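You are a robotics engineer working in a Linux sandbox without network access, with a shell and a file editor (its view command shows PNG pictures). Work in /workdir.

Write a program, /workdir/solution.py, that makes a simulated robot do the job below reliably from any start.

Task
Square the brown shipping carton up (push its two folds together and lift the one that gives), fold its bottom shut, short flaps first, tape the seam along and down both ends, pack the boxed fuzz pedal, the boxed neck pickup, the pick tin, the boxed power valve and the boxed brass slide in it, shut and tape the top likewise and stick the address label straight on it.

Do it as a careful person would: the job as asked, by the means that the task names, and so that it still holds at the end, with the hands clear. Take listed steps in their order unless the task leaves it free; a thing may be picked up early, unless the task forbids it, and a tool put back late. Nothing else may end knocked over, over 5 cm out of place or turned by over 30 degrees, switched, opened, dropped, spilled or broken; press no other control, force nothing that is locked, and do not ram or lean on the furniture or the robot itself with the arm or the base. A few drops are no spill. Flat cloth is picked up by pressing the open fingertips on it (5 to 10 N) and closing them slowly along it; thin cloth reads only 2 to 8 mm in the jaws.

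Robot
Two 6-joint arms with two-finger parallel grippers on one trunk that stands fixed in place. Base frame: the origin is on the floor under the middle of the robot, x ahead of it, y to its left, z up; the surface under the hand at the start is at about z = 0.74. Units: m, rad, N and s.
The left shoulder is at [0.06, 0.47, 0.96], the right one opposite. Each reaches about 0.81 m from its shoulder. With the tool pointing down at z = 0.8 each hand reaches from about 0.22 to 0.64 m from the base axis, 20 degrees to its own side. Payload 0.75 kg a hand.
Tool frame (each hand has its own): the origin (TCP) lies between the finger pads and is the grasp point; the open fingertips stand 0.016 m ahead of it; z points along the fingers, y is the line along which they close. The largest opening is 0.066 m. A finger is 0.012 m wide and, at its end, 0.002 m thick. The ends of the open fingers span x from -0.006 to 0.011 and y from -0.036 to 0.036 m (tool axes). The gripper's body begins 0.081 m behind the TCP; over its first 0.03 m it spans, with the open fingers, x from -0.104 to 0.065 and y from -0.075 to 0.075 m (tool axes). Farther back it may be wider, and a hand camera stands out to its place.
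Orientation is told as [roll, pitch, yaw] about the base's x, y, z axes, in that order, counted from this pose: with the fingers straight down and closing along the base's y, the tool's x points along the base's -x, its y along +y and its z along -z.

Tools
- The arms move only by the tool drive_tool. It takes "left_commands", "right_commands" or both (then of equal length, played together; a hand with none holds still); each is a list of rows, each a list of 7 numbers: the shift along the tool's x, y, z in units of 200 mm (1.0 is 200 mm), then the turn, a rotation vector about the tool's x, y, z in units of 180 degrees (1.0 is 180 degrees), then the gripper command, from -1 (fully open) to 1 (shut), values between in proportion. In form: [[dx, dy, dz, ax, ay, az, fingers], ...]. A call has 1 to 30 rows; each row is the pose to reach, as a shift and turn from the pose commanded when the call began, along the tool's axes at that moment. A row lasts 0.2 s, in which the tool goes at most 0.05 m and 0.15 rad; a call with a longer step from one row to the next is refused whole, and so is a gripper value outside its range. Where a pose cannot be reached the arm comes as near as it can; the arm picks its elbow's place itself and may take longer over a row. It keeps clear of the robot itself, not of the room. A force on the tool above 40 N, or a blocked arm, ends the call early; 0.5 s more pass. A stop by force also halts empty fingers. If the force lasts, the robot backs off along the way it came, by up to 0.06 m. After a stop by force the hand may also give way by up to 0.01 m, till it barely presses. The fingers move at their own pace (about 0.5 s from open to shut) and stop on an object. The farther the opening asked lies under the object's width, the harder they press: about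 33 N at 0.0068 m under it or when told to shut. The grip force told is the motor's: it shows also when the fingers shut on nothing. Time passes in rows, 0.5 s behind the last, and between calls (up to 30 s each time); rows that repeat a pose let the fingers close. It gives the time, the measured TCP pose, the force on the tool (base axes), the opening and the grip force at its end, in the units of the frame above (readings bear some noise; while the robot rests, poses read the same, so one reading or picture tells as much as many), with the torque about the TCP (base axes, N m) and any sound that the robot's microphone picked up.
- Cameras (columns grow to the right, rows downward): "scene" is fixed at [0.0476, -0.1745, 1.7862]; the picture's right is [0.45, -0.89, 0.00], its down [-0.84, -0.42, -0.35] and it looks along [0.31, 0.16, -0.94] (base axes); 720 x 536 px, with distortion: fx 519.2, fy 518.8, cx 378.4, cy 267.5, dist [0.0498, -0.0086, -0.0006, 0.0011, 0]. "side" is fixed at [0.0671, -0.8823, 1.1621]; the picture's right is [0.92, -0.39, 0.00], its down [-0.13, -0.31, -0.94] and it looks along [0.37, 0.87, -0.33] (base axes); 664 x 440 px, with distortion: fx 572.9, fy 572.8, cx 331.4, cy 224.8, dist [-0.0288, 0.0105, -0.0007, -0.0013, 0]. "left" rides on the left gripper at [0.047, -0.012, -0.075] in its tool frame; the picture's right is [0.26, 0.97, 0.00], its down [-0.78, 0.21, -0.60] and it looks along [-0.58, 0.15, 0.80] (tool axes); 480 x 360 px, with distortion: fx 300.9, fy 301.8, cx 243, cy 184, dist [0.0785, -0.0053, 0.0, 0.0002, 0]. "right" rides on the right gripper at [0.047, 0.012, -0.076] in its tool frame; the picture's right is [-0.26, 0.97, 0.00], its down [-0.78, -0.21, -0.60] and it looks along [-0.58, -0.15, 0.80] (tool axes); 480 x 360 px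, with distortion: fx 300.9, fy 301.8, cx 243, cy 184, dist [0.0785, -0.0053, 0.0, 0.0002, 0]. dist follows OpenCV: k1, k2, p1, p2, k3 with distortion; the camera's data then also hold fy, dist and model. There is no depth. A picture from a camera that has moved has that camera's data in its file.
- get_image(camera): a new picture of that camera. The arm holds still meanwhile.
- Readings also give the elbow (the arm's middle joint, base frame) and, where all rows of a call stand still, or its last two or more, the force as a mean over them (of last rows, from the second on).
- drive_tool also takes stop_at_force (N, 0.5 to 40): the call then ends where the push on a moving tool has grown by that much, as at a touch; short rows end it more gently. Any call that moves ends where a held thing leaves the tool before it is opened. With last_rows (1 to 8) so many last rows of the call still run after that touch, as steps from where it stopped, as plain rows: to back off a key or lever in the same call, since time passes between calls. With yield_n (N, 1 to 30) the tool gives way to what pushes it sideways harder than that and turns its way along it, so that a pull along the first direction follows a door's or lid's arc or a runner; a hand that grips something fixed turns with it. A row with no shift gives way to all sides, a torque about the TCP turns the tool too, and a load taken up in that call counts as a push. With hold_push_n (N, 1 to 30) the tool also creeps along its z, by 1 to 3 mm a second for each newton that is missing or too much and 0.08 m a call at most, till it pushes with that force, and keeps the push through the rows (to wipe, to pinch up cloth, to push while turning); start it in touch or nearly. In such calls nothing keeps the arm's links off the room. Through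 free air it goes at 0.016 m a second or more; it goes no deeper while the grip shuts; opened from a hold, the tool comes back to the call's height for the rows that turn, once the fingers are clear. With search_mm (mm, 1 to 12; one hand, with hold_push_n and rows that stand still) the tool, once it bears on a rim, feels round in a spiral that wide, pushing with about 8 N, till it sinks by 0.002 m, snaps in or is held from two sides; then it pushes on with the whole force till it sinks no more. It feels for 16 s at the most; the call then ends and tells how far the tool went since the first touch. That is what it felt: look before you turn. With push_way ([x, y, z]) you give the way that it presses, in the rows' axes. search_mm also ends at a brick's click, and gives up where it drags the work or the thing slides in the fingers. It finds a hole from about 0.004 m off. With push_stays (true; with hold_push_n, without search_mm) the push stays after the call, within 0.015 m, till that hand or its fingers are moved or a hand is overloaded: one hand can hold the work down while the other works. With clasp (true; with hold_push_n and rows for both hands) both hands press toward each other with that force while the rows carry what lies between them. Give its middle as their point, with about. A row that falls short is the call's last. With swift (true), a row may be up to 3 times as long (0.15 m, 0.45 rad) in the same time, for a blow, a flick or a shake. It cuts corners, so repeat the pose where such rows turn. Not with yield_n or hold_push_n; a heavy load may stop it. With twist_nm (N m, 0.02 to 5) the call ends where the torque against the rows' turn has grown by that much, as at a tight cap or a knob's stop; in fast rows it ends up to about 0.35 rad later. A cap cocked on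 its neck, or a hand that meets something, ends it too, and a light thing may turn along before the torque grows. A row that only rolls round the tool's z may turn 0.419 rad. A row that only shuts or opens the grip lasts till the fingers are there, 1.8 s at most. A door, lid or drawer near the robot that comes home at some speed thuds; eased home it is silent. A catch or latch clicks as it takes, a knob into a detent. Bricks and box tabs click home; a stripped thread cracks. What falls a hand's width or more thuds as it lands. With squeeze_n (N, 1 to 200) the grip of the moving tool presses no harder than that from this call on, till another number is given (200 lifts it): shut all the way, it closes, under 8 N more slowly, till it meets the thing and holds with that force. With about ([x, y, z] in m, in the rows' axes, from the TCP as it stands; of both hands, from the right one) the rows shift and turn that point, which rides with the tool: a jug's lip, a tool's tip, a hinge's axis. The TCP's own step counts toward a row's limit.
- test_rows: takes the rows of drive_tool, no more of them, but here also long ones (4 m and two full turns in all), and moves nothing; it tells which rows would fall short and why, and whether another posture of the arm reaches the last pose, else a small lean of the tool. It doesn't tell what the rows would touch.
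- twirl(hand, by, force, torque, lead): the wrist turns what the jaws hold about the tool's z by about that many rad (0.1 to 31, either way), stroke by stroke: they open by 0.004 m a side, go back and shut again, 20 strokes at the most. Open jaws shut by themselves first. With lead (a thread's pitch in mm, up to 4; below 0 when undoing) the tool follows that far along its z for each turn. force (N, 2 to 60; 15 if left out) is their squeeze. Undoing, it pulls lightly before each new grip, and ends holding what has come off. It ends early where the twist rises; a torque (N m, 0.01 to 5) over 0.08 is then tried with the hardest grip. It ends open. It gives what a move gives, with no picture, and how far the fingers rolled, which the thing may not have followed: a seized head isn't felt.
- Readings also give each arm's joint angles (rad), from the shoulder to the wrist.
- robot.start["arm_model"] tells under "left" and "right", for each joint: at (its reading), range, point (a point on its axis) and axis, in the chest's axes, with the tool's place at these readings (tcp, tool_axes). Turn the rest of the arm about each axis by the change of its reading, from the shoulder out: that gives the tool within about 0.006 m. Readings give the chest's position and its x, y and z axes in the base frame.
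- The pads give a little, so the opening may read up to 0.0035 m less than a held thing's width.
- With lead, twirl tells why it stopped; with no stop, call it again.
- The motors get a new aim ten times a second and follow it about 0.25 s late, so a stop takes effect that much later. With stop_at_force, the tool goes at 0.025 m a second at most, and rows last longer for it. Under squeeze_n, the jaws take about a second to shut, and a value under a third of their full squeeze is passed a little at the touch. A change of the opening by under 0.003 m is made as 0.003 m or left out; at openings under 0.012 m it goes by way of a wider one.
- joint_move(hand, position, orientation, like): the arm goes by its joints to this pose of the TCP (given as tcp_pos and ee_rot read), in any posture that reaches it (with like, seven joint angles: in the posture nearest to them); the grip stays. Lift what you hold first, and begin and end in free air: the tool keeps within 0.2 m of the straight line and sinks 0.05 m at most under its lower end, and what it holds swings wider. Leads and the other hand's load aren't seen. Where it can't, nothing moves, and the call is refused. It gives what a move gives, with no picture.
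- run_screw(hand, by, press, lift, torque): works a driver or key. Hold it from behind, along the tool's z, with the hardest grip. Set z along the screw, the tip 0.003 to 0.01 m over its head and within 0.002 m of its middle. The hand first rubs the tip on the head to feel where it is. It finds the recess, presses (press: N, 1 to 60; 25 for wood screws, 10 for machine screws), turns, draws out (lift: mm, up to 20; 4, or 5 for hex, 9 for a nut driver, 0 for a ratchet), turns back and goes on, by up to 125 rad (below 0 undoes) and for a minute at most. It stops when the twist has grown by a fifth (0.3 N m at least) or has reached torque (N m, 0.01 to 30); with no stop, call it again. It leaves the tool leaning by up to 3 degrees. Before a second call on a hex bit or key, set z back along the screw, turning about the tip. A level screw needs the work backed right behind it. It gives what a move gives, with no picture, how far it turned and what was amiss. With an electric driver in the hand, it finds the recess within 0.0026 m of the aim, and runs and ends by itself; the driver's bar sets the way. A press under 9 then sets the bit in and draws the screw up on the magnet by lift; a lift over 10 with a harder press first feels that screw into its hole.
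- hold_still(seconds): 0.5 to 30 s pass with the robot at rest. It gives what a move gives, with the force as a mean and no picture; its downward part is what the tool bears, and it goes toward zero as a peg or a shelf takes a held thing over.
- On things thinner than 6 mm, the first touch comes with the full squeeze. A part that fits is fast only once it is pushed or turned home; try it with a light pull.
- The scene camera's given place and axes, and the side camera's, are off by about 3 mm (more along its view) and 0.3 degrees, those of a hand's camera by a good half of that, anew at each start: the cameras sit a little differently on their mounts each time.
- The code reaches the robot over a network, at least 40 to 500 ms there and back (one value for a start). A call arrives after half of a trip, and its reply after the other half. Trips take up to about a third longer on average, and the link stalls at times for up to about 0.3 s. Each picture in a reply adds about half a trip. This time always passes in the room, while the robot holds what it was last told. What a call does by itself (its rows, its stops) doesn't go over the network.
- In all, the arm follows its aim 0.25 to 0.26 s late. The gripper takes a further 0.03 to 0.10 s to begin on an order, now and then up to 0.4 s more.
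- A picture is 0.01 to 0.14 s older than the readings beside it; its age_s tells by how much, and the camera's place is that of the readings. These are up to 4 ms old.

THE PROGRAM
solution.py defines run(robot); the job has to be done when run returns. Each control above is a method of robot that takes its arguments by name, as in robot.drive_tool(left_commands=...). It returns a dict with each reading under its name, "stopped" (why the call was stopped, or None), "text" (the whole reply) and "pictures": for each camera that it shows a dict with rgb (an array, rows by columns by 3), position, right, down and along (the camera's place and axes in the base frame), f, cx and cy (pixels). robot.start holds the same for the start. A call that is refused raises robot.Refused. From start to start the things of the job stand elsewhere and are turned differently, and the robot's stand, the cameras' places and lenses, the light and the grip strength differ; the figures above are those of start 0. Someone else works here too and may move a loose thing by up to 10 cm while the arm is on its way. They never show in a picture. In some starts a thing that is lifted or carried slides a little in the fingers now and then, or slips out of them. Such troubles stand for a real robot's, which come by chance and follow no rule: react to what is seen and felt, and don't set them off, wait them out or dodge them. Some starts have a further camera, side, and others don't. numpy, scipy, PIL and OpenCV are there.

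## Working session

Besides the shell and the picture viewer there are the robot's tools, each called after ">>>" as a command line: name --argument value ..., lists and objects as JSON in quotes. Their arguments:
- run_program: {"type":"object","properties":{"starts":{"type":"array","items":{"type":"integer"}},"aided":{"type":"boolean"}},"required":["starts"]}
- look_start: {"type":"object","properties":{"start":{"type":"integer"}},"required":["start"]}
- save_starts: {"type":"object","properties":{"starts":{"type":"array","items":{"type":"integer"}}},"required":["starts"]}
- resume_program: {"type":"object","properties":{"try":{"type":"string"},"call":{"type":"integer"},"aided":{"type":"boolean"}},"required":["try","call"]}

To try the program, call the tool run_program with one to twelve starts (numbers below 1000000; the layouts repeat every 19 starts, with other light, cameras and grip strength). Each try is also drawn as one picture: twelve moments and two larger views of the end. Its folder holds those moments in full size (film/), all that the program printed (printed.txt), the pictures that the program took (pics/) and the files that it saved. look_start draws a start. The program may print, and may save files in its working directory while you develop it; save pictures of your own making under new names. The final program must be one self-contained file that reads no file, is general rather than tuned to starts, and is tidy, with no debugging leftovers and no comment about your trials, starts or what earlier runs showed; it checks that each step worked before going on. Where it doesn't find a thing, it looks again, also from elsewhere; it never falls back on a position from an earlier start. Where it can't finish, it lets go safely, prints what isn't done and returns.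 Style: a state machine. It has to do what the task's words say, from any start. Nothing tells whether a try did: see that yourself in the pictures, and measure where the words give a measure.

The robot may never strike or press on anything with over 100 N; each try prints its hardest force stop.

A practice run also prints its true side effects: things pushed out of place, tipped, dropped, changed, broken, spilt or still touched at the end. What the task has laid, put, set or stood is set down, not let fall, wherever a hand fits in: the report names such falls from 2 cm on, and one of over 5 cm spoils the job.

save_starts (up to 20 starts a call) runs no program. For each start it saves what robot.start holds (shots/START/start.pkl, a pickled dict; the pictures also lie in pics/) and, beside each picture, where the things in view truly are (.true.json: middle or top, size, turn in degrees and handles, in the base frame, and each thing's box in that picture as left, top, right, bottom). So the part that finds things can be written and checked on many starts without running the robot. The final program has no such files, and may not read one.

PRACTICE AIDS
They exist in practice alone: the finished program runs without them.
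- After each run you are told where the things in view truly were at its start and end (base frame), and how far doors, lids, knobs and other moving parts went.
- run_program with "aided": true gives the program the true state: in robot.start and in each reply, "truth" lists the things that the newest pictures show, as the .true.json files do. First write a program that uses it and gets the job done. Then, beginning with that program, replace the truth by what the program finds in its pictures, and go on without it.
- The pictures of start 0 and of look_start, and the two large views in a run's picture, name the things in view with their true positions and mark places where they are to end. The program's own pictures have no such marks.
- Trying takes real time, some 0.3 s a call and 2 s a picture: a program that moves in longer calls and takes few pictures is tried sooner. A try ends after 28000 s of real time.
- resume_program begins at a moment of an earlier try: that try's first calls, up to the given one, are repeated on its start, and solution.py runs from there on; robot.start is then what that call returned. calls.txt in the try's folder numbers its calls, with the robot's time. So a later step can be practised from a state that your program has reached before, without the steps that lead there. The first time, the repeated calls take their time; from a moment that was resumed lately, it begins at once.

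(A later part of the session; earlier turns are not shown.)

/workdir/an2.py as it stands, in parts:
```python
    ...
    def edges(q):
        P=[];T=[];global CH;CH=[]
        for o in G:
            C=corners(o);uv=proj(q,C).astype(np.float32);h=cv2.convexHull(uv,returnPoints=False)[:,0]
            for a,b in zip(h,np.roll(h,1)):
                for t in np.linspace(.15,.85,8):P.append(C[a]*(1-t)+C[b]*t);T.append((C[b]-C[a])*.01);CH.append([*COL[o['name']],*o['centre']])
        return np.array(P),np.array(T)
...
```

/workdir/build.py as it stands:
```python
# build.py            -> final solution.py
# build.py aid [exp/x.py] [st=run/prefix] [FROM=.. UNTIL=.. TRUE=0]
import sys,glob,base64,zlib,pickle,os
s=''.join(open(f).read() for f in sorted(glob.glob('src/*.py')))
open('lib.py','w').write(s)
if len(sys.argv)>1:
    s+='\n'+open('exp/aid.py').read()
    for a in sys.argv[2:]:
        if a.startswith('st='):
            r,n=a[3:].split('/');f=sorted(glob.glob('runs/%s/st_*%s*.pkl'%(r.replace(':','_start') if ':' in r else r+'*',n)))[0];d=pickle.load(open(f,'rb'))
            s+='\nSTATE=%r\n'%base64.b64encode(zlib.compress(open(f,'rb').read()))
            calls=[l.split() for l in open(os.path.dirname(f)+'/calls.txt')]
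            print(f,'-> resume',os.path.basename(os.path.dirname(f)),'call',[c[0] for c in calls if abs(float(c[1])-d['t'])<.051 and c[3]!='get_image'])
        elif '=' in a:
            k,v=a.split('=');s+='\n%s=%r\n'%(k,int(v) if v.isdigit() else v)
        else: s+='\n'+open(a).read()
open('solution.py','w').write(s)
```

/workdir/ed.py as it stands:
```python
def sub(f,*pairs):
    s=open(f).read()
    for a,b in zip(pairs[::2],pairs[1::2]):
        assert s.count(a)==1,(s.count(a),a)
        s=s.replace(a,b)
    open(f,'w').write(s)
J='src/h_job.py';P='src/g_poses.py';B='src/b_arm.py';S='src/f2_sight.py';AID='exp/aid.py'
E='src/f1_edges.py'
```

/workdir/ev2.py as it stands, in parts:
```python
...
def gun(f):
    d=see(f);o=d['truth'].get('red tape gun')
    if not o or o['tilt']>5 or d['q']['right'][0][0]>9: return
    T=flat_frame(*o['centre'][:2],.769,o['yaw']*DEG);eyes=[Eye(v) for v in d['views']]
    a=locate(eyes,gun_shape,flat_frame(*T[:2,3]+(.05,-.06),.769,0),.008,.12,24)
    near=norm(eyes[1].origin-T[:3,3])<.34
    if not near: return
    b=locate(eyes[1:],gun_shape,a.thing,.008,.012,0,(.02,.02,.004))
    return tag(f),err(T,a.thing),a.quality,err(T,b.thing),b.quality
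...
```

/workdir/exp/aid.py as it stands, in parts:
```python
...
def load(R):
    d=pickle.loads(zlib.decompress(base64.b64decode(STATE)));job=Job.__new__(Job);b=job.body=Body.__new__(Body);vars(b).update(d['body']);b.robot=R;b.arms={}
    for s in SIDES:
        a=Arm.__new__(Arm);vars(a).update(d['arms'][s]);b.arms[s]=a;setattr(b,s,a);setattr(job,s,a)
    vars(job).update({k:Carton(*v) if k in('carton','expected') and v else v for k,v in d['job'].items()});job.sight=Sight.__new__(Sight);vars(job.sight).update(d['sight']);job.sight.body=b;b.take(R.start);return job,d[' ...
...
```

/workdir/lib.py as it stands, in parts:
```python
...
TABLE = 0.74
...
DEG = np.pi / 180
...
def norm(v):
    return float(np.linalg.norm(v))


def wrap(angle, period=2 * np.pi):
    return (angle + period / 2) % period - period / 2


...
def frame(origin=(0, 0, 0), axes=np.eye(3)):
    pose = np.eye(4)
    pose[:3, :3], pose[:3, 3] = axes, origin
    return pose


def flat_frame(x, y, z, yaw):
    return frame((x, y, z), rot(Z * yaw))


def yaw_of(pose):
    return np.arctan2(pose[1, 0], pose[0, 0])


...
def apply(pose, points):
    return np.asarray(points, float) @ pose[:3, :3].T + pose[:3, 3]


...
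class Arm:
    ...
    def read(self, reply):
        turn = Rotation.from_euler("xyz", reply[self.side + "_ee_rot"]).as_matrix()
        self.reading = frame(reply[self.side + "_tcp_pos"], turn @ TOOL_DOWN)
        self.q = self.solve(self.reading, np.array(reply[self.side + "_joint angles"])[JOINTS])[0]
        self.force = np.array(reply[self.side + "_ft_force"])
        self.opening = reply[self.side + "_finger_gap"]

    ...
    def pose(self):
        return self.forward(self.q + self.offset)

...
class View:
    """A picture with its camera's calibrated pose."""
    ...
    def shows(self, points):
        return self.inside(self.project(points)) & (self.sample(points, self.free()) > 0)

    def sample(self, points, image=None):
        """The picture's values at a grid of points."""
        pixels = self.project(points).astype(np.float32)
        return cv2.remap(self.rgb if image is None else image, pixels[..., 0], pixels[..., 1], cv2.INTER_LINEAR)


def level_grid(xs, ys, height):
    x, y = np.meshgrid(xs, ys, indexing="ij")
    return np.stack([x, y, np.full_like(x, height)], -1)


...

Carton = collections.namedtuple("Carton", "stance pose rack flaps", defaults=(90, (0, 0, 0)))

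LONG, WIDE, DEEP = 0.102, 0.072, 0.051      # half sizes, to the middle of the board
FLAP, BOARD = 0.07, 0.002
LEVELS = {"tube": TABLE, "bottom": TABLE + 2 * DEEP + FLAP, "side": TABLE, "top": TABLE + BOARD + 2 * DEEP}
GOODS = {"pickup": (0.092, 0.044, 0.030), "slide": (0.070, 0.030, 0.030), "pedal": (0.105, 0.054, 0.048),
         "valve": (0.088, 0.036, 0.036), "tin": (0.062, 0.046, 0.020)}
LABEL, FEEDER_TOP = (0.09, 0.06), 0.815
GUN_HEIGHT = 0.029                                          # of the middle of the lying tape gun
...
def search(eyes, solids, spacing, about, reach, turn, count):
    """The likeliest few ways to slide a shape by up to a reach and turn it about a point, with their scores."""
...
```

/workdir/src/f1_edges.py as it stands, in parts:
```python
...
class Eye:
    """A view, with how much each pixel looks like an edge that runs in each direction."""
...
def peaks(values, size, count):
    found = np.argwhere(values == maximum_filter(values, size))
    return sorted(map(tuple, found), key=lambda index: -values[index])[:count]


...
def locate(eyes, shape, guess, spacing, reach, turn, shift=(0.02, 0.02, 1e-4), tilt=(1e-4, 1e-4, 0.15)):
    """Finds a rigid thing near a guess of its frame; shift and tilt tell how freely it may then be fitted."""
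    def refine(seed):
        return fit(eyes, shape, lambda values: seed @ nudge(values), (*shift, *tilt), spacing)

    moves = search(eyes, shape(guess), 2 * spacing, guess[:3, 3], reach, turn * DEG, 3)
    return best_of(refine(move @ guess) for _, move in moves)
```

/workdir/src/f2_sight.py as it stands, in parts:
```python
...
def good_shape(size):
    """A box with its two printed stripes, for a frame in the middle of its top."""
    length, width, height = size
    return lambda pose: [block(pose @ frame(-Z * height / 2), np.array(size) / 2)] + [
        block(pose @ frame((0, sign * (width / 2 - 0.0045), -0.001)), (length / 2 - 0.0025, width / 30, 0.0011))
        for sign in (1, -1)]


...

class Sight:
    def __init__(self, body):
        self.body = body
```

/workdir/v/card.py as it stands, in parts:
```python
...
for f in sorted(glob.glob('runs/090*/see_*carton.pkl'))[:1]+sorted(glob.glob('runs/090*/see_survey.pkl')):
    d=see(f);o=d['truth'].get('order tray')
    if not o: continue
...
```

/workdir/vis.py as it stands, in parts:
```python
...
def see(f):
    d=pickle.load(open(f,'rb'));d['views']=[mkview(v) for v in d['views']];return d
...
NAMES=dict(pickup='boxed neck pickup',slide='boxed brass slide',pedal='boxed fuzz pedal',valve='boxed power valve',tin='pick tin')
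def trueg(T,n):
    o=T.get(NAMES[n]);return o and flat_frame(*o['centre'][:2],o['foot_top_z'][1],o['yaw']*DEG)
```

View /workdir/v/a.png

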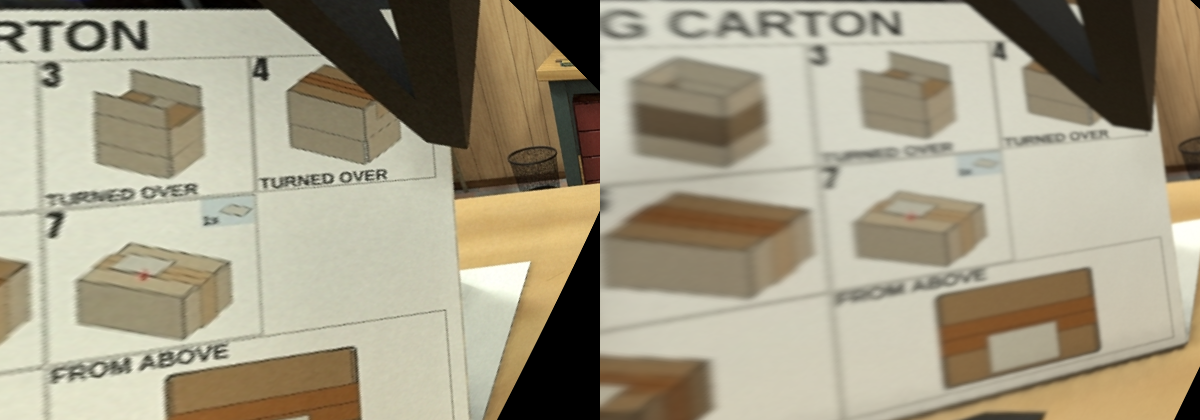

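```bash
cd /workdir; cat sm.sh lg.sh; for s in 19 22 26 34 37; do echo "--- $s"; grep -n -B3 -A4 "TROUBLE" runs/090_start$s/log.txt | grep -v "^--" | awk '/pack:|TROUBLE|return_good|MOVED/' | cut -c1-190; done; grep -n "carton" runs/090_start26/log.txt | cut -c1-150; ls runs/090_start26 | head -8
```

```text
for d in runs/$1*; do echo "## $d"; grep -h "^==\|  carton\|heldgun\|TROUBLE\|TOO\|MOVED" $d/log.txt | grep -v "== inspect" | sed -e "s/{'name.*'centre'//" -e "s/'size.*'yaw'//" -e "s/'foot_top.*}//" -e 's/ off.*//' -e 's/  */ /g' -e 's/0\.\([0-9]\)/.\1/g' -e 's/\. / /g' -e 's/ carton//' -e 's/\[ *-*0 -*0 -*0 -*0\.\]//' -e 's/\[0 0 0 0\]//'| awk '/^==/{printf "\n%s:",$2;next}{printf "%s",$0}' | tail -n ${2:-40} | cut -c1-230 | paste -sd'|' ; done
# lg.sh run:start state occurrence [from to]
awk -v s="$2" -v n="${3:-1}" '/^==/{on=0; if($2==s && ++c==n) on=1} on' runs/${1/:/_start}/log.txt | sed -e 's/  */ /g' -e 's/0\.\([0-9]\)/.\1/g' -e 's/\[ /[/g' -e 's/ \]/]/g' -e 's/^ //' -e 's/the commanded pose.*//' | cut -d' ' -f1,3- | sed -n "${4:-1},${5:-999}p" | cut -c1-150
--- 19
51:TROUBLE the carton does not open [('square', 874)]
608:TROUBLE stopped in row 2 (right hand): the force on the tool passed its limit at 42 N (the readings are from after the stop); the commanded pose is now the measured one [('label', 1254),
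625:TROUBLE stopped in row 1 (right hand): the force on the tool passed its limit at 47 N (the readings are from after the stop); the commanded pose is now the measured one [('label', 1253),
651:TROUBLE the right hand cannot reach along its way [('label', 1273), ('line', 359)]
--- 22
552:TROUBLE stopped in row 1 (right hand): the force on the tool passed its limit at 42 N (the readings are from after the stop); the commanded pose is now the measured one [('label', 1253),
570:TROUBLE stopped in row 1 (right hand): the force on the tool passed its limit at 40 N (the readings are from after the stop); the commanded pose is now the measured one [('label', 1253),
588:TROUBLE stopped in row 1 (right hand): the force on the tool passed its limit at 43 N (the readings are from after the stop); the commanded pose is now the measured one [('label', 1253),
606:TROUBLE stopped in row 1 (right hand): the force on the tool passed its limit at 47 N (the readings are from after the stop); the commanded pose is now the measured one [('label', 1253),
--- 26
373:TROUBLE left hand out of reach, approached as far as the arm can [('inspect', 766), ('watch', 743)]
384:TROUBLE left hand out of reach, approached as far as the arm can [('inspect', 766), ('watch', 743)]
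450-471  679.3 pack:1213 | l[0.525 0.309 0.788] e[10  2 10] F[ 8  2 22] g0.0661  
451-472  681.1 pack:1214 | l[0.525 0.308 0.789] e[10  1 11] F[ 7  2 30] g0.0538  
452-473  682.5 pack:1218 | l[0.499 0.302 0.832] e[-16  -5 -26] F[ 1  1 -3] g0.0420  stopped in row 3 (left hand): the held thing left the tool; the commanded pose is now the measured one
453:TROUBLE stopped in row 3 (left hand): the held thing left the tool; the commanded pose is now the measured one [('pack', 1218), ('line', 361)]
--- 34
217:TROUBLE the tape does not take [('tape', 1164), ('lay', 1142)]
443-470  745.4 pack:1211 | l[0.4   0.202 0.815] e[ 5 -7  9] F[ 0 -3 22] g0.0530  
444-471  746.3 pack:1211 | l[0.398 0.203 0.815] e[ 3 -6  9] F[-1 -1 29] g0.0530  
445-472  747.6 pack:1212 | l[0.403 0.194 0.813] e[  8 -15  47] F[-3  1  4] g0.0530  stopped in row 3 (left hand): the force on the tool passed its limit at 47 N (the readings are from after 
446:TROUBLE stopped in row 3 (left hand): the force on the tool passed its limit at 47 N (the readings are from after the stop); the commanded pose is now the measured one [('pack', 1212), (
462-489  770.8 pack:1211 | l[0.398 0.202 0.815] e[ 3 -7  9] F[-1 -3 23] g0.0540  
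463-490  771.7 pack:1211 | l[0.398 0.202 0.815] e[ 3 -7  9] F[-2 -2 27] g0.0540  
464-491  773.0 pack:1212 | l[0.404 0.194 0.813] e[  9 -15  47] F[0 0 3] g0.0540  stopped in row 3 (left hand): the force on the tool passed its limit at 45 N (the readings are from after the
465:TROUBLE stopped in row 3 (left hand): the force on the tool passed its limit at 45 N (the readings are from after the stop); the commanded pose is now the measured one [('pack', 1212), (
--- 37
296-319  510.2 pack:1213 | l[0.435 0.461 0.773] e[ 3 -1 13] F[-4 -1 13] g0.0625  
297-320  511.1 pack:1213 | l[0.436 0.461 0.772] e[ 4 -1 12] F[-7 -2 26] g0.0629  
298-321  512.3 pack:1214 | l[0.435 0.461 0.773] e[ 3 -1 13] F[-1  0  7] g0.0650  stopped in row 3 (left hand): the force on the tool passed its limit at 47 N (the readings are from after the
299:TROUBLE stopped in row 3 (left hand): the force on the tool passed its limit at 47 N (the readings are from after the stop); the commanded pose is now the measured one [('pack', 1214), (
316-339  540.0 pack:1211 | l[0.435 0.463 0.8  ] e[0 1 0] F[-1  0 -2] g0.0619  
317-340  541.3 pack:1212 | l[0.437 0.462 0.772] e[ 2  0 12] F[-8  1 27] g0.0631  
318-341  542.5 pack:1213 | l[0.438 0.462 0.773] e[ 3  0 13] F[-3  2  6] g0.0621  stopped in row 1 (left hand): the force on the tool passed its limit at 43 N (the readings are from after the
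319:TROUBLE stopped in row 1 (left hand): the force on the tool passed its limit at 43 N (the readings are from after the stop); the commanded pose is now the measured one [('pack', 1213), (
371-396  630.7 pack:1213 | l[0.522 0.458 0.79 ] e[ 3  1 12] F[-6  2 31] g0.0659  
372-397  631.6 pack:1213 | l[0.523 0.458 0.79 ] e[ 4  1 12] F[-7  2 39] g0.0659  
373-398  632.8 pack:1213 | l[0.523 0.458 0.791] e[ 4  1 13] F[-2 -1  2] g0.0659  stopped in row 1 (left hand): the force on the tool passed its limit at 41 N (the readings are from after the
374:TROUBLE stopped in row 1 (left hand): the force on the tool passed its limit at 41 N (the readings are from after the stop); the commanded pose is now the measured one [('pack', 1213), (
391-416  654.3 pack:1213 | l[0.521 0.457 0.79 ] e[ 1  0 12] F[-9  0 27] g0.0659  
392-417  655.2 pack:1213 | l[0.522 0.457 0.789] e[ 2  0 11] F[-11   0  35] g0.0659  
393-418  656.3 pack:1213 | l[0.522 0.456 0.791] e[ 2 -1 13] F[-3  0  0] g0.0659  stopped in row 1 (left hand): the force on the tool passed its limit at 44 N (the readings are from after the
394:TROUBLE stopped in row 1 (left hand): the force on the tool passed its limit at 44 N (the readings are from after the stop); the commanded pose is now the measured one [('pack', 1213), (
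15:  carton tube [ 0.429 -0.05 ] 0 2 [0 0 0 0] off [-0.001  0.003] 0
24:  carton tube [ 0.348 -0.032] 1 2 [0 0 0 0] off [0.008 0.001] 0
55:  carton tube [ 0.347 -0.019] 0 2 [0 0 0 0] off [-0.001  0.079] 0
64:  carton tube [ 0.345 -0.03 ] 0 2 [0 0 0 0] off [0.005 0.003] 0
95:  carton tube [ 0.346 -0.06 ] 1 78 [0 0 0 0] off [0.001 0.037] 0
112:  carton bottom [0.365 0.005] 1 89 [0. 0. 0. 0.] off [-0.015  0.005] 90
143:  carton bottom [0.361 0.038] 9 88 [36. -1. 87. 83.] off [-0.003  0.034] 90
155:  carton bottom [0.376 0.005] 1 88 [35. -1. 87. 83.] off [-0.004  0.005] 90
186:  carton bottom [0.376 0.026] -1 91 [46. -1. 85. 88.] off [0.    0.021] 90
198:  carton bottom [0.377 0.003] 1 91 [44. -1. 85. 87.] off [-0.003  0.003] 90
228:  carton bottom [ 0.368 -0.006] -6 90 [51. 44. 87. 87.] off [-0.01  -0.009] 90
240:  carton bottom [0.378 0.001] 65 90 [51. 43. 87. 86.] off [0.    0.002] 90
325:  carton bottom [0.38 0.  ] 66 89 [90. 90. 90. 90.] off [ 0.    -0.002] 90
337:  carton bottom [0.378 0.003] 4 89 [90. 90. 90. 90.] off [-0.002  0.003] 90
355:  carton side [0.478 0.004] 0 89 [0 0 0 0] off [0.098 0.004] 0
393:  carton top [0.33  0.046] 1 91 [ 0.  1.  0. -0.] off [-0.005  0.004] 90
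404:  carton top [0.326 0.041] 1 91 [-32. -33.   0.  -0.] off [-0.004 -0.005] 90
422:  carton top [0.321 0.038] -1 91 [-32. -33.   0.  -0.] off [-0.005 -0.003] 90
440:  carton top [0.319 0.038] -3 91 [-32. -33.   0.  -0.] off [-0.002 -0.001] 90
465:  carton top [0.319 0.038] -3 91 [-32. -33.   0.  -0.] off [0. 0.] 90
483:  carton top [0.323 0.038] -3 91 [-32. -32.   0.  -0.] off [0.004 0.   ] 90
500:  carton top [0.321 0.039] -4 91 [-32. -32.   0.  -0.] off [-0.002  0.001] 90
517:  carton top [0.322 0.039] -4 91 [-32. -32.   0.  -0.] off [0.001 0.   ] 90
549:  carton top [0.345 0.134] -10 91 [ 23. -32.  81.  84.] off [0.016 0.096] 89
561:  carton top [0.329 0.041] -4 91 [ 23. -30.  81.  84.] off [-0.006 -0.001] 90
590:  carton top [0.324 0.081] -1 91 [ 41. -30.  85.  86.] off [-0.008  0.04 ] 90
602:  carton top [0.33  0.036] -4 91 [ 40. -28.  85.  86.] off [-0.005 -0.006] 90
633:  carton top [0.33  0.035] -4 91 [52. 43. 87. 87.] off [ 0.    -0.001] 90
645:  carton top [0.38  0.002] 63 91 [52. 43. 87. 87.] off [0.002 0.001] 90
721:  carton top [0.381 0.002] 63 91 [90. 90. 90. 90.] off [-0.    -0.001] 90
759:  carton top [0.382 0.001] 63 91 [90. 90. 90. 90.] off [-0.    -0.001] 90
calls.txt
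film
film.png
log.txt
pics
printed.txt
see_00259_gun.pkl
see_00373_carton.pkl
```

```bash
cd /workdir; for s in 19 22 26 34; do echo "--- $s"; grep -n "held thing left" -B3 -A4 runs/090_start$s/log.txt | grep "pack" | cut -c1-120; done; echo; bash lg.sh 090:34 pack 4; bash lg.sh 090:26 pack 1
```

```text
--- 19
382-407  634.8 pack:1213 | l[0.396 0.259 0.765] e[ 1  0 -1] F[ 1 -1 -1] g0.0540  
383-408  636.7 pack:1214 | l[0.395 0.259 0.765] e[ 0  0 -1] F[ 2 -2  0] g0.0353  
384-409  638.0 pack:1218 | l[0.394 0.261 0.844] e[-1  2 -2] F[-2  0 -3] g0.0353  
385:410  642.1 pack:1222 | l[0.323 0.292 0.944] e[  6 196  -7] F[0 0 1] g0.0079 thud stopped in row 13 (left hand): the 
386-411  644.2 pack:1222 | l[0.316 0.097 0.949] e[-1  1 -3] F[-4  4 -1] g0.0004  
387-412  645.8 pack:1223 | l[0.305 0.1   0.851] e[2 0 0] F[1 0 2] g0.0004  
388-413  647.5 pack:1224 | l[0.305 0.098 0.803] e[ 2 -1  2] F[0 0 3] g0.0004  
389-414  649.2 pack:1226 | l[0.306 0.099 0.802] e[ 2 -1  1] F[2 0 5] g0.0446  
--- 22
--- 26
449-470  678.5 pack:1213 | l[0.524 0.309 0.788] e[ 9  2 10] F[ 4  2 16] g0.0661  
450-471  679.3 pack:1213 | l[0.525 0.309 0.788] e[10  2 10] F[ 8  2 22] g0.0661  
451-472  681.1 pack:1214 | l[0.525 0.308 0.789] e[10  1 11] F[ 7  2 30] g0.0538  
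452:473  682.5 pack:1218 | l[0.499 0.302 0.832] e[-16  -5 -26] F[ 1  1 -3] g0.0420  stopped in row 3 (left hand): the he
453:TROUBLE stopped in row 3 (left hand): the held thing left the tool; the commanded pose is now the measured one [('pa
--- 34

== 736.7
466 pack:1208 | l[.377 .207 .865] e[0 -1 0] F[-3 3 0] g.0658 
468 pack:1210 | l[.398 .203 .815] e[3 -6 9] F[-5 2 9] g.0530 
469 pack:1211 | l[.398 .203 .815] e[3 -6 9] F[-1 0 18] g.0530 
470 pack:1211 | l[.4 .202 .815] e[5 -7 9] F[0 -3 22] g.0530 
471 pack:1211 | l[.398 .203 .815] e[3 -6 9] F[-1 -1 29] g.0530 
472 pack:1212 | l[.403 .194 .813] e[8 -15 47] F[-3 1 4] g.0530 stopped in row 3 (left hand): the force on the tool passed its limit at 47 N (the readi
TROUBLE in row 3 (left hand): the force on the tool passed its limit at 47 N (the readings are from after the stop); 
@ backB=90 backW=93 frontB=90 frontT=-33 leftB=90 leftT=8 leftW=87 | [.401, .036, .792] -96.0 88
== 617.5
424 pack:1208 | l[.431 .327 .86] e[0 -3 1] F[-3 2 0] g.0661 
426 pack:1210 | l[.432 .312 .801] e[0 -1 1] F[0 1 2] g.0619 
427 pack:1211 | l[.432 .312 .8] e[0 -1 0] F[0 0 1] g.0619 
428 pack:1212 | l[.432 .313 .762] e[0 0 2] F[0 0 1] g.0619 
429 pack:1213 | l[.433 .312 .761] e[1 -1 1] F[-4 2 1] g.0619 
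430 pack:1213 | l[.432 .312 .76] e[0 -1 0] F[0 -1 2] g.0619 
431 pack:1213 | l[.432 .314 .76] e[0 1 0] F[1 0 2] g.0619 
432 pack:1214 | l[.432 .315 .759] e[0 2 -1] F[0 0 0] g.0437 
433 pack:1218 | l[.429 .315 .834] e[-3 2 -6] F[-1 0 -4] g.0437 
434 pack:1222 | l[.308 .08 .938] e[-4 1 -7] F[-3 4 -2] g.0437 
435 pack:1223 | l[.298 .08 .817] e[0 0 -2] F[-3 5 1] g.0437 
436 pack:1224 | l[.3 .08 .768] e[2 0 0] F[1 -1 1] g.0437 
437 pack:1226 | l[.3 .08 .768] e[2 0 -1] F[1 -2 2] g.0526 
438 pack:1228 | l[.313 .081 .942] e[1 2 -3] F[1 -1 -2] g.0526 
```

```bash
cd /workdir; cat > v/t.py <<'E'
from vis import *
for s in (19,22,26,37):
    last={}
    for f in sorted(glob.glob('runs/090_start%d/see_0*.pkl'%s)):
        T=pickle.load(open(f,'rb'))['truth']
        for n,N in list(NAMES.items())+[('gun','red tape gun')]:
            o=T.get(N)
            if o and (n not in last or norm(np.subtract(o['centre'],last[n]))>.012) and 'roller' not in f:
                last[n]=o['centre'];print(s,f[-22:-4],n,o['centre'],o['yaw'],o['tilt'])
E
python3 v/t.py | grep -v "003[0-9][0-9]_carton\|002[0-9][0-9]_gun"
```

```text
19 9/see_05702_carton pickup [0.297, 0.098, 0.762] -94.0 0
19 9/see_06015_carton slide [0.291, 0.012, 0.762] 85.0 0
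19 9/see_06246_carton pedal [0.356, 0.075, 0.771] -92.0 3
19 9/see_06538_carton valve [0.333, 0.292, 0.762] -65.0 0
19 9/see_06772_carton tin [0.352, 0.079, 0.805] -96.0 3
19 9/see_07317_carton pickup [0.327, 0.115, 0.762] -96.0 0
19 9/see_07317_carton slide [0.325, 0.028, 0.762] 86.0 0
19 9/see_07317_carton pedal [0.385, 0.092, 0.77] -89.0 3
19 9/see_07317_carton tin [0.381, 0.094, 0.805] -91.0 3
19 9/see_07495_carton pickup [0.303, 0.098, 0.762] -98.0 0
19 9/see_07495_carton slide [0.298, 0.011, 0.762] 84.0 0
19 9/see_07495_carton pedal [0.36, 0.073, 0.77] -91.0 3
19 9/see_07495_carton tin [0.356, 0.076, 0.805] -93.0 3
19 9/see_07992_carton pickup [0.269, 0.106, 0.762] -86.0 0
19 9/see_07992_carton slide [0.282, 0.012, 0.762] 95.0 0
19 9/see_07992_carton pedal [0.336, 0.099, 0.77] -83.0 3
19 9/see_07992_carton tin [0.325, 0.081, 0.804] -80.0 3
19 9/see_08590_carton pedal [0.37, 0.031, 0.77] -21.0 3
19 9/see_08590_carton tin [0.381, 0.012, 0.804] -18.0 3
19 9/see_09943_carton gun [0.331, -0.233, 0.769] 8.0 0
22 2/see_04971_carton pickup [0.315, 0.099, 0.762] -90.0 0
22 2/see_05269_carton slide [0.314, 0.008, 0.762] 88.0 0
22 2/see_05521_carton pedal [0.378, 0.08, 0.771] -90.0 0
22 2/see_05783_carton valve [0.326, 0.107, 0.795] -93.0 0
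22 2/see_06017_carton tin [0.394, 0.285, 0.754] -84.0 0
22 2/see_06559_carton pickup [0.339, 0.112, 0.762] -101.0 0
22 2/see_06559_carton slide [0.332, 0.02, 0.762] 81.0 0
22 2/see_06559_carton pedal [0.396, 0.084, 0.771] -95.0 0
22 2/see_06559_carton valve [0.343, 0.119, 0.795] -101.0 0
22 2/see_06724_carton pickup [0.312, 0.099, 0.762] -97.0 0
22 2/see_06724_carton slide [0.31, 0.007, 0.762] 85.0 0
22 2/see_06724_carton pedal [0.37, 0.075, 0.771] -91.0 0
22 2/see_06724_carton valve [0.315, 0.107, 0.795] -97.0 0
22 2/see_07332_carton pickup [0.336, -0.005, 0.762] -30.0 0
22 2/see_07332_carton slide [0.421, -0.042, 0.762] 152.0 0
22 2/see_07332_carton pedal [0.381, 0.039, 0.771] -24.0 0
22 2/see_07332_carton valve [0.331, 0.001, 0.795] -30.0 0
22 2/see_08617_carton gun [0.446, -0.227, 0.769] 3.0 0
26 6/see_04954_carton gun [0.439, -0.289, 0.769] 5.0 0
26 6/see_06402_carton pickup [0.292, 0.076, 0.762] -90.0 0
26 6/see_06693_carton slide [0.289, -0.008, 0.762] 89.0 0
26 6/see_06950_carton pedal [0.498, 0.304, 0.768] -88.0 0
26 6/see_06950_carton valve [0.476, 0.207, 0.762] 1.0 0
26 6/see_06950_carton tin [0.332, 0.321, 0.754] -86.0 0
26 6/see_07180_carton pedal [0.355, 0.061, 0.771] -90.0 3
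26 6/see_07430_carton valve [0.295, 0.084, 0.795] -93.0 0
26 6/see_07642_carton tin [0.349, 0.062, 0.805] -93.0 3
26 6/see_08164_carton pickup [0.321, 0.173, 0.775] -99.0 10
26 6/see_08164_carton slide [0.306, 0.077, 0.766] 81.0 5
26 6/see_08164_carton pedal [0.382, 0.15, 0.782] -100.0 9
26 6/see_08164_carton valve [0.32, 0.15, 0.805] -100.0 10
26 6/see_08164_carton tin [0.346, 0.067, 0.761] -98.0 5
26 6/see_08334_carton pickup [0.302, 0.077, 0.762] -94.0 5
26 6/see_08334_carton slide [0.294, -0.021, 0.762] 86.0 0
26 6/see_08334_carton pedal [0.365, 0.06, 0.77] -95.0 3
26 6/see_08334_carton valve [0.302, 0.057, 0.794] -95.0 5
26 6/see_08334_carton tin [0.335, -0.028, 0.757] -94.0 0
26 6/see_08811_carton pickup [0.295, 0.118, 0.771] -91.0 9
26 6/see_08811_carton slide [0.293, 0.019, 0.764] 90.0 4
26 6/see_08811_carton pedal [0.359, 0.104, 0.779] -92.0 7
26 6/see_08811_carton valve [0.296, 0.095, 0.801] -92.0 9
26 6/see_08811_carton tin [0.334, 0.015, 0.759] -90.0 4
26 6/see_08975_carton slide [0.296, -0.028, 0.762] 87.0 0
26 6/see_08975_carton pedal [0.366, 0.055, 0.77] -95.0 3
26 6/see_08975_carton valve [0.303, 0.05, 0.794] -94.0 5
26 6/see_08975_carton tin [0.337, -0.034, 0.757] -93.0 0
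26 6/see_09597_carton pickup [0.336, -0.008, 0.762] -28.0 5
26 6/see_09597_carton slide [0.424, -0.054, 0.762] 153.0 0
26 6/see_09597_carton pedal [0.377, 0.043, 0.77] -28.0 3
26 6/see_09597_carton valve [0.355, -0.017, 0.794] -28.0 5
26 6/see_09597_carton tin [0.446, -0.019, 0.757] -26.0 0
37 rt37/see_00301_gun pickup [0.432, 0.462, 0.759] -93.0 0
37 rt37/see_00301_gun slide [0.365, 0.37, 0.759] -4.0 0
37 rt37/see_00301_gun pedal [0.515, 0.457, 0.768] -88.0 0
37 rt37/see_00301_gun valve [0.495, 0.359, 0.762] 1.0 0
37 rt37/see_00301_gun tin [0.35, 0.472, 0.754] -85.0 0
37 rt37/see_00301_gun gun [0.44, -0.155, 0.769] 5.0 0
37 7/see_05930_carton pickup [0.322, 0.09, 0.762] 86.0 0
37 7/see_06210_carton slide [0.317, -0.008, 0.762] 88.0 0
```

```bash
cd /workdir; bash lg.sh 090:26 lay_down 1; bash lg.sh 090:34 lay_down 1 | tail -5; grep -h "carton side" runs/0[79]*/log.txt; cat runs/090_start26/printed.txt | tail -5 | cut -c1-200; grep -il "moved\|someone" runs/*/calls.txt runs/*/printed.txt | head
```

```text
== 514.8
361 tip_over:904 | l[.501 .199 1.11] e[0 1 2] F[0 -1 2] g.0661 | r[.533 -.171 1.126] e[2 1 -4] F[-5 -1 -1] g.0661 
362 tip_over:904 | l[.404 .202 1.064] e[1 1 3] F[0 -1 0] g.0661 | r[.43 -.188 1.064] e[0 1 3] F[-3 0 0] g.0661 
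363 tip_over:906 | l[.407 .155 .962] e[1 -1 1] F[-1 1 2] g.0661 | r[.427 -.142 .96] e[-1 2 -1] F[2 1 2] g.0661 
364 tip_over:907 | l[.409 .132 .863] e[1 -1 2] F[-2 1 2] g.0661 | r[.426 -.12 .86] e[1 1 -1] F[-5 -2 2] g.0661 
365 tip_over:908 | l[.407 .132 .861] e[-1 -1 0] F[0 0 0] g.0661 | r[.426 -.12 .859] e[1 1 -2] F[6 2 -3] g.0661 
366 tip_over:908 | l[.406 .133 .86] e[-1 -1 -1] F[2 0 0] g.0661 | r[.427 -.122 .86] e[1 -1 -1] F[4 2 -3] g.0661 
367 tip_over:908 | l[.408 .134 .859] e[0 1 -2] F[0 -1 -3] g.0661 | r[.425 -.122 .86] e[0 0 -1] F[4 2 -3] g.0661 
368 tip_over:909 | l[.41 .11 .863] e[1 -1 2] F[-4 5 4] g.0658 | r[.421 -.098 .862] e[-3 2 1] F[-5 -5 4] g.0661 
369 tip_over:910 | l[.413 .11 .863] e[3 -1 2] F[-1 8 2] g.0658 | r[.423 -.097 .862] e[-1 2 1] F[-3 -9 3] g.0658 
370 tip_over:912 | l[.411 .111 .863] e[4 0 2] F[6 5 -3] g.0661 | r[.423 -.096 .863] e[-2 3 2] F[-4 -9 2] g.0658 
371 tip_over:913 | l[.377 .104 .87] e[0 -2 2] F[2 5 1] g.0658 | r[.377 -.104 .872] e[-3 2 4] F[2 -3 3] g.0658 
372 tip_over:914 | l[.379 .103 .859] e[3 -2 8] F[-2 6 4] g.0661 | r[.381 -.104 .86] e[0 2 9] F[-2 -5 5] g.0661 
373 tip_over:915 | l[.376 .125 .854] e[-1 0 1] F[2 -1 -4] g.0661 | r[.382 -.125 .854] e[1 1 1] F[3 2 -4] g.0661 
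374 tip_over:916 | l[.375 .199 1.033] e[-2 4 0] F[-1 -1 -2] g.0661 | r[.381 -.198 1.034] e[0 -3 1] F[0 1 -3] g.0661 
372 tip_over:912 | l[.41 .109 .861] e[1 0 0] F[1 6 0] g.0660 | r[.425 -.1 .863] e[3 1 2] F[7 -6 -3] g.0660 
373 tip_over:913 | l[.38 .105 .869] e[1 0 1] F[2 5 2] g.0660 | r[.379 -.104 .872] e[1 2 4] F[2 -6 3] g.0660 
374 tip_over:914 | l[.38 .106 .851] e[1 0 0] F[-3 8 2] g.0660 | r[.379 -.104 .855] e[0 2 4] F[-2 -8 3] g.0660 
375 tip_over:915 | l[.381 .125 .852] e[2 0 -1] F[2 -1 -4] g.0660 | r[.378 -.124 .855] e[-1 1 2] F[3 2 -4] g.0660 
376 tip_over:916 | l[.378 .199 1.032] e[-1 3 -1] F[-1 1 -3] g.0660 | r[.377 -.196 1.034] e[-2 0 1] F[-1 1 -3] g.0660 
  carton side [0.387 0.043] 1 87 [0 0 0 0] off [ 0.007 -0.004] 0
  carton side [0.42  0.009] -10 89 [0 0 0 0] off [0.04  0.009] 0
  carton side [0.379 0.006] 1 87 [0 0 0 0] off [-0.001  0.006] 0
  carton side [0.387 0.005] 2 87 [0 0 0 0] off [0.007 0.005] 0
  carton side [0.478 0.004] 0 89 [0 0 0 0] off [0.098 0.004] 0
  carton side [ 0.382 -0.   ] 0 87 [0 0 0 0] off [ 0.002 -0.   ] 0
  carton side [ 0.373 -0.004] 0 88 [0 0 0 0] off [-0.007 -0.004] 0
  carton side [ 0.373 -0.004] 0 88 [0 0 0 0] off [0. 0.] 0
  carton side [0.375 0.001] -1 87 [0 0 0 0] off [-0.005  0.001] 0
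  carton side [0.381 0.006] 0 87 [0 0 0 0] off [0.001 0.006] 0
  carton side [0.388 0.046] 1 87 [0 0 0 0] off [ 0.008 -0.001] 0
  @ 395  rightW=89 | [0.402, 0.048, 0.792] -89.0 90
TROUBLE left hand out of reach, approached as far as the arm can [('inspect', 766), ('watch', 743)]
  @ 404  backW=91 frontT=1 rightB=90 rightW=89 | [0.402, 0.048, 0.792] -89.0 90
TROUBLE stopped in row 3 (left hand): the held thing left the tool; the commanded pose is now the measured one [('pack', 1218), ('line', 361)]
  @ 475  leftW=89 | [0.391, 0.035, 0.792] -93.0 90
```

```bash
cd /workdir; grep -h "MOVED" runs/*/log.txt | head; for r in runs/0[6789]*/log.txt; do echo $r $(grep -h "^  gun" $r | cut -c7-32 | uniq | tr -d '\n'); done | awk 'NF>6' | cut -c1-200 | tail -22; python3 - <<'E'
import pickle,glob,numpy as np
L=pickle.load(open('layouts.pkl','rb'))
import re
for f in sorted(glob.glob('runs/0[6789]*/log.txt')):
    s=int(f.split('start')[1].split('/')[0]);t=open(f).read();m=re.search(r'carton tube \[\s*(\S+)\s+(\S+?)\s*\] (\S+) 2 ',t)
    c=L[s%19].get('brown shipping carton')
    if m and c and '== survey' in t:
        y=np.radians(c['yaw']+90);p=np.array(c['centre'][:2])-.07*np.array([-np.sin(y),np.cos(y)]);d=np.array([float(m[1]),float(m[2])])-p
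        if abs(d).max()>.005: print(f,d)
E
```

```text
runs/063_start6/log.txt [0.351, -0.215, 0.769] -1.[0.355, -0.214, 0.769] 0.0
runs/073_start8/log.txt [0.43, -0.147, 0.769] 6.0 [0.433, -0.149, 0.769] 6.0
runs/090_start19/log.txt [0.328, -0.246, 0.769] 6.0[0.329, -0.248, 0.769] 7.0[0.329, -0.241, 0.769] 7.0
runs/090_start22/log.txt [0.444, -0.247, 0.769] 2.0[0.445, -0.237, 0.769] 2.0
runs/090_start26/log.txt [0.44, -0.305, 0.769] 5.0 [0.439, -0.289, 0.769] 5.0
runs/090_start29/log.txt [0.443, -0.207, 0.769] 0.0[0.442, -0.201, 0.769] -1.
runs/090_start34/log.txt [0.351, -0.294, 0.769] 3.0[0.35, -0.294, 0.769] 3.0 [0.357, -0.281, 0.769] 3.0
```

```bash
cd /workdir; cp -r src old/src_093; python3 - <<'E'
from ed import *
s=open('src/f2_sight.py').read()
s=s[:s.index('class Sight:')]
s+='''def other_cartons(near, stances):
    """Guesses at a carton that is not as it was expected."""
    for stance in stances:
        racks = (2, 25, 50, 75, 100) if stance == "tube" else (70, 90, 110) if stance == "bottom" else (90,)
        yield [Carton(stance, flat_frame(*near.pose[:2, 3], LEVELS[stance], yaw * DEG), rack, near.flaps)
               for rack in racks for yaw in (-33, 0, 33, 66)]


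def bench_tint(views):
    """The bench's colour in a camera's pictures, which tells the cast of that camera and of the light."""
    grid = level_grid(np.arange(0.3, 0.6, 0.01), np.arange(-0.5, 0.6, 0.01), TABLE)
    light, tints = (np.vstack([view.sample(grid, image(view))[view.shows(grid)] for view in views])
                    for image in (lambda view: view.rgb, View.tints))
    return np.median(tints[light.sum(1) > np.median(light.sum(1))], axis=0)


def coloured_like(name, view, bench, points):
    """Which points of a grid have the colour of one of the goods rather than that of anything else."""
    tints = view.sample(points, view.tints()) - bench
    apart = {other: np.linalg.norm(tints - tint, axis=-1) for other, tint in TINTS.items()}
    return (apart[name] <= np.min(list(apart.values()), axis=0).clip(None, 0.4)) & view.shows(points)


def find_goods(eye, bench, name):
    """Places where one of the goods may lie, on either of its long faces: by its colour, and then by its edges."""
    length, width, height = GOODS[name]
    grid = level_grid(np.arange(0.1, 0.8, 0.004), np.arange(-0.5, 0.8, 0.004), TRAY_FLOOR + height)
    likeness = cv2.GaussianBlur(coloured_like(name, eye.view, bench, grid).astype(float), (0, 0), width / 0.01)
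    for spot in peaks(likeness, 9, 3):
        for size in {(length, width, height), (length, height, width)} if likeness[spot] > 0.2 else ():
            guess = frame((*grid[spot][:2], TRAY_FLOOR + size[2]))
            found = locate([eye], good_shape(size), guess, 0.005, 0.025, 90, (0.02, 0.02, 0.004))
            top = apply(found.thing, level_grid(*(np.linspace(-0.45, 0.45, 9) * side for side in size[:2]), 0))
            if coloured_like(name, eye.view, bench, top).mean() > 0.3:
                yield found._replace(thing=Good(found.thing, size))


class Sight:
    def __init__(self, body):
        self.body = body
'''
open('src/f2_sight.py','w').write(s)
sub(E,'''LABEL, FEEDER_TOP''','''# Colours against the bench's: red and blue over green, on a logarithmic scale.
TINTS = {"pickup": (-0.28, 0.55), "slide": (0.01, 0.72), "pedal": (0.68, 0.27), "valve": (-0.1, -0.46),
         "tin": (-0.53, 0.17), "tray": (-0.18, 0.32), "bench": (0, 0)}
TRAY_FLOOR = TABLE + 0.004
LABEL, FEEDER_TOP''','''defaults=(90, (0, 0, 0)))
''','''defaults=(90, (0, 0, 0)))
Good = collections.namedtuple("Good", "pose size")
''')
sub('src/f1_edges.py','turn * DEG, 3)','turn * DEG, 5)')
E
python3 build.py; cat > ev3.py <<'E'
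from vis import *
from multiprocessing import Pool
cv2.setNumThreads(1)
def one(f):
    d=see(f);o=d['truth'].get('order tray');out=[]
    if not o: return []
    L=[v for v in d['views'] if v.camera=='left'];b=bench_tint(L);T=flat_frame(*o['centre'][:2],TABLE,0)
    v=max(L,key=lambda v:v.shows(apply(T,level_grid(np.linspace(-.14,.14,9),np.linspace(-.11,.11,9),0.03))).mean()-.3*norm(v.pose[:3,3]-T[:3,3]));e=Eye(v)
    for n in GOODS:
        G=trueg(d['truth'],n)
        if G is None: continue
        t=time.time();F=sorted(find_goods(e,b,n),key=lambda f:-f.score);t=time.time()-t
        top=apply(G,level_grid(*(np.linspace(-0.45, 0.45, 9) * side for side in GOODS[n][:2]), 0))
        out.append((n,f[5:-15],'d%.2f vis%.1f col%.2f'%(norm(v.pose[:3,3]-G[:3,3]),v.shows(top).mean(),coloured_like(n,v,b,top).mean()),[('%.2f'%x.quality,round(x.score),int(norm(x.thing.pose[:2,3]-G[:2,3])*1e3),int(wrap(yaw_of(x.thing.pose)-yaw_of(G),np.pi)/DEG),'' if x.thing.size==GOODS[n] else 'side') for x in F[:2]],round(t,1)))
    return out
fs=sorted(f for p in sys.argv[1].split(',') for f in glob.glob('runs/%s*/see_survey.pkl'%p))
with Pool(2) as p: R=sorted(sum(p.map(one,fs,1),[]))
for r in R: print(*[str(x).replace("'","").replace(',','') for x in r])
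E
export OMP_NUM_THREADS=1; python3 ev3.py 090,078
```

```text
Traceback (most recent call last):
  File "<stdin>", line 46, in <module>
  File "/workdir/ed.py", line 4, in sub
    assert s.count(a)==1,(s.count(a),a)
           ^^^^^^^^^^^^^
AssertionError: (0, 'LABEL, FEEDER_TOP')
multiprocessing.pool.RemoteTraceback: 
"""
Traceback (most recent call last):
  File "/workdir/ev3.py", line 12, in one
    t=time.time();F=sorted(find_goods(e,b,n),key=lambda f:-f.score);t=time.time()-t
                    ~~~~~~^^^^^^^^^^^^^^^^^^^^^^^^^^^^^^^^^^^^^^^^^
  File "/workdir/lib.py", line 868, in find_goods
    grid = level_grid(np.arange(0.1, 0.8, 0.004), np.arange(-0.5, 0.8, 0.004), TRAY_FLOOR + height)
                                                                               ^^^^^^^^^^
NameError: name 'TRAY_FLOOR' is not defined
"""

The above exception was the direct cause of the following exception:

Traceback (most recent call last):
  File "/workdir/ev3.py", line 17, in <module>
    with Pool(2) as p: R=sorted(sum(p.map(one,fs,1),[]))
                                    ~~~~~^^^^^^^^^^
NameError: name 'TRAY_FLOOR' is not defined
```

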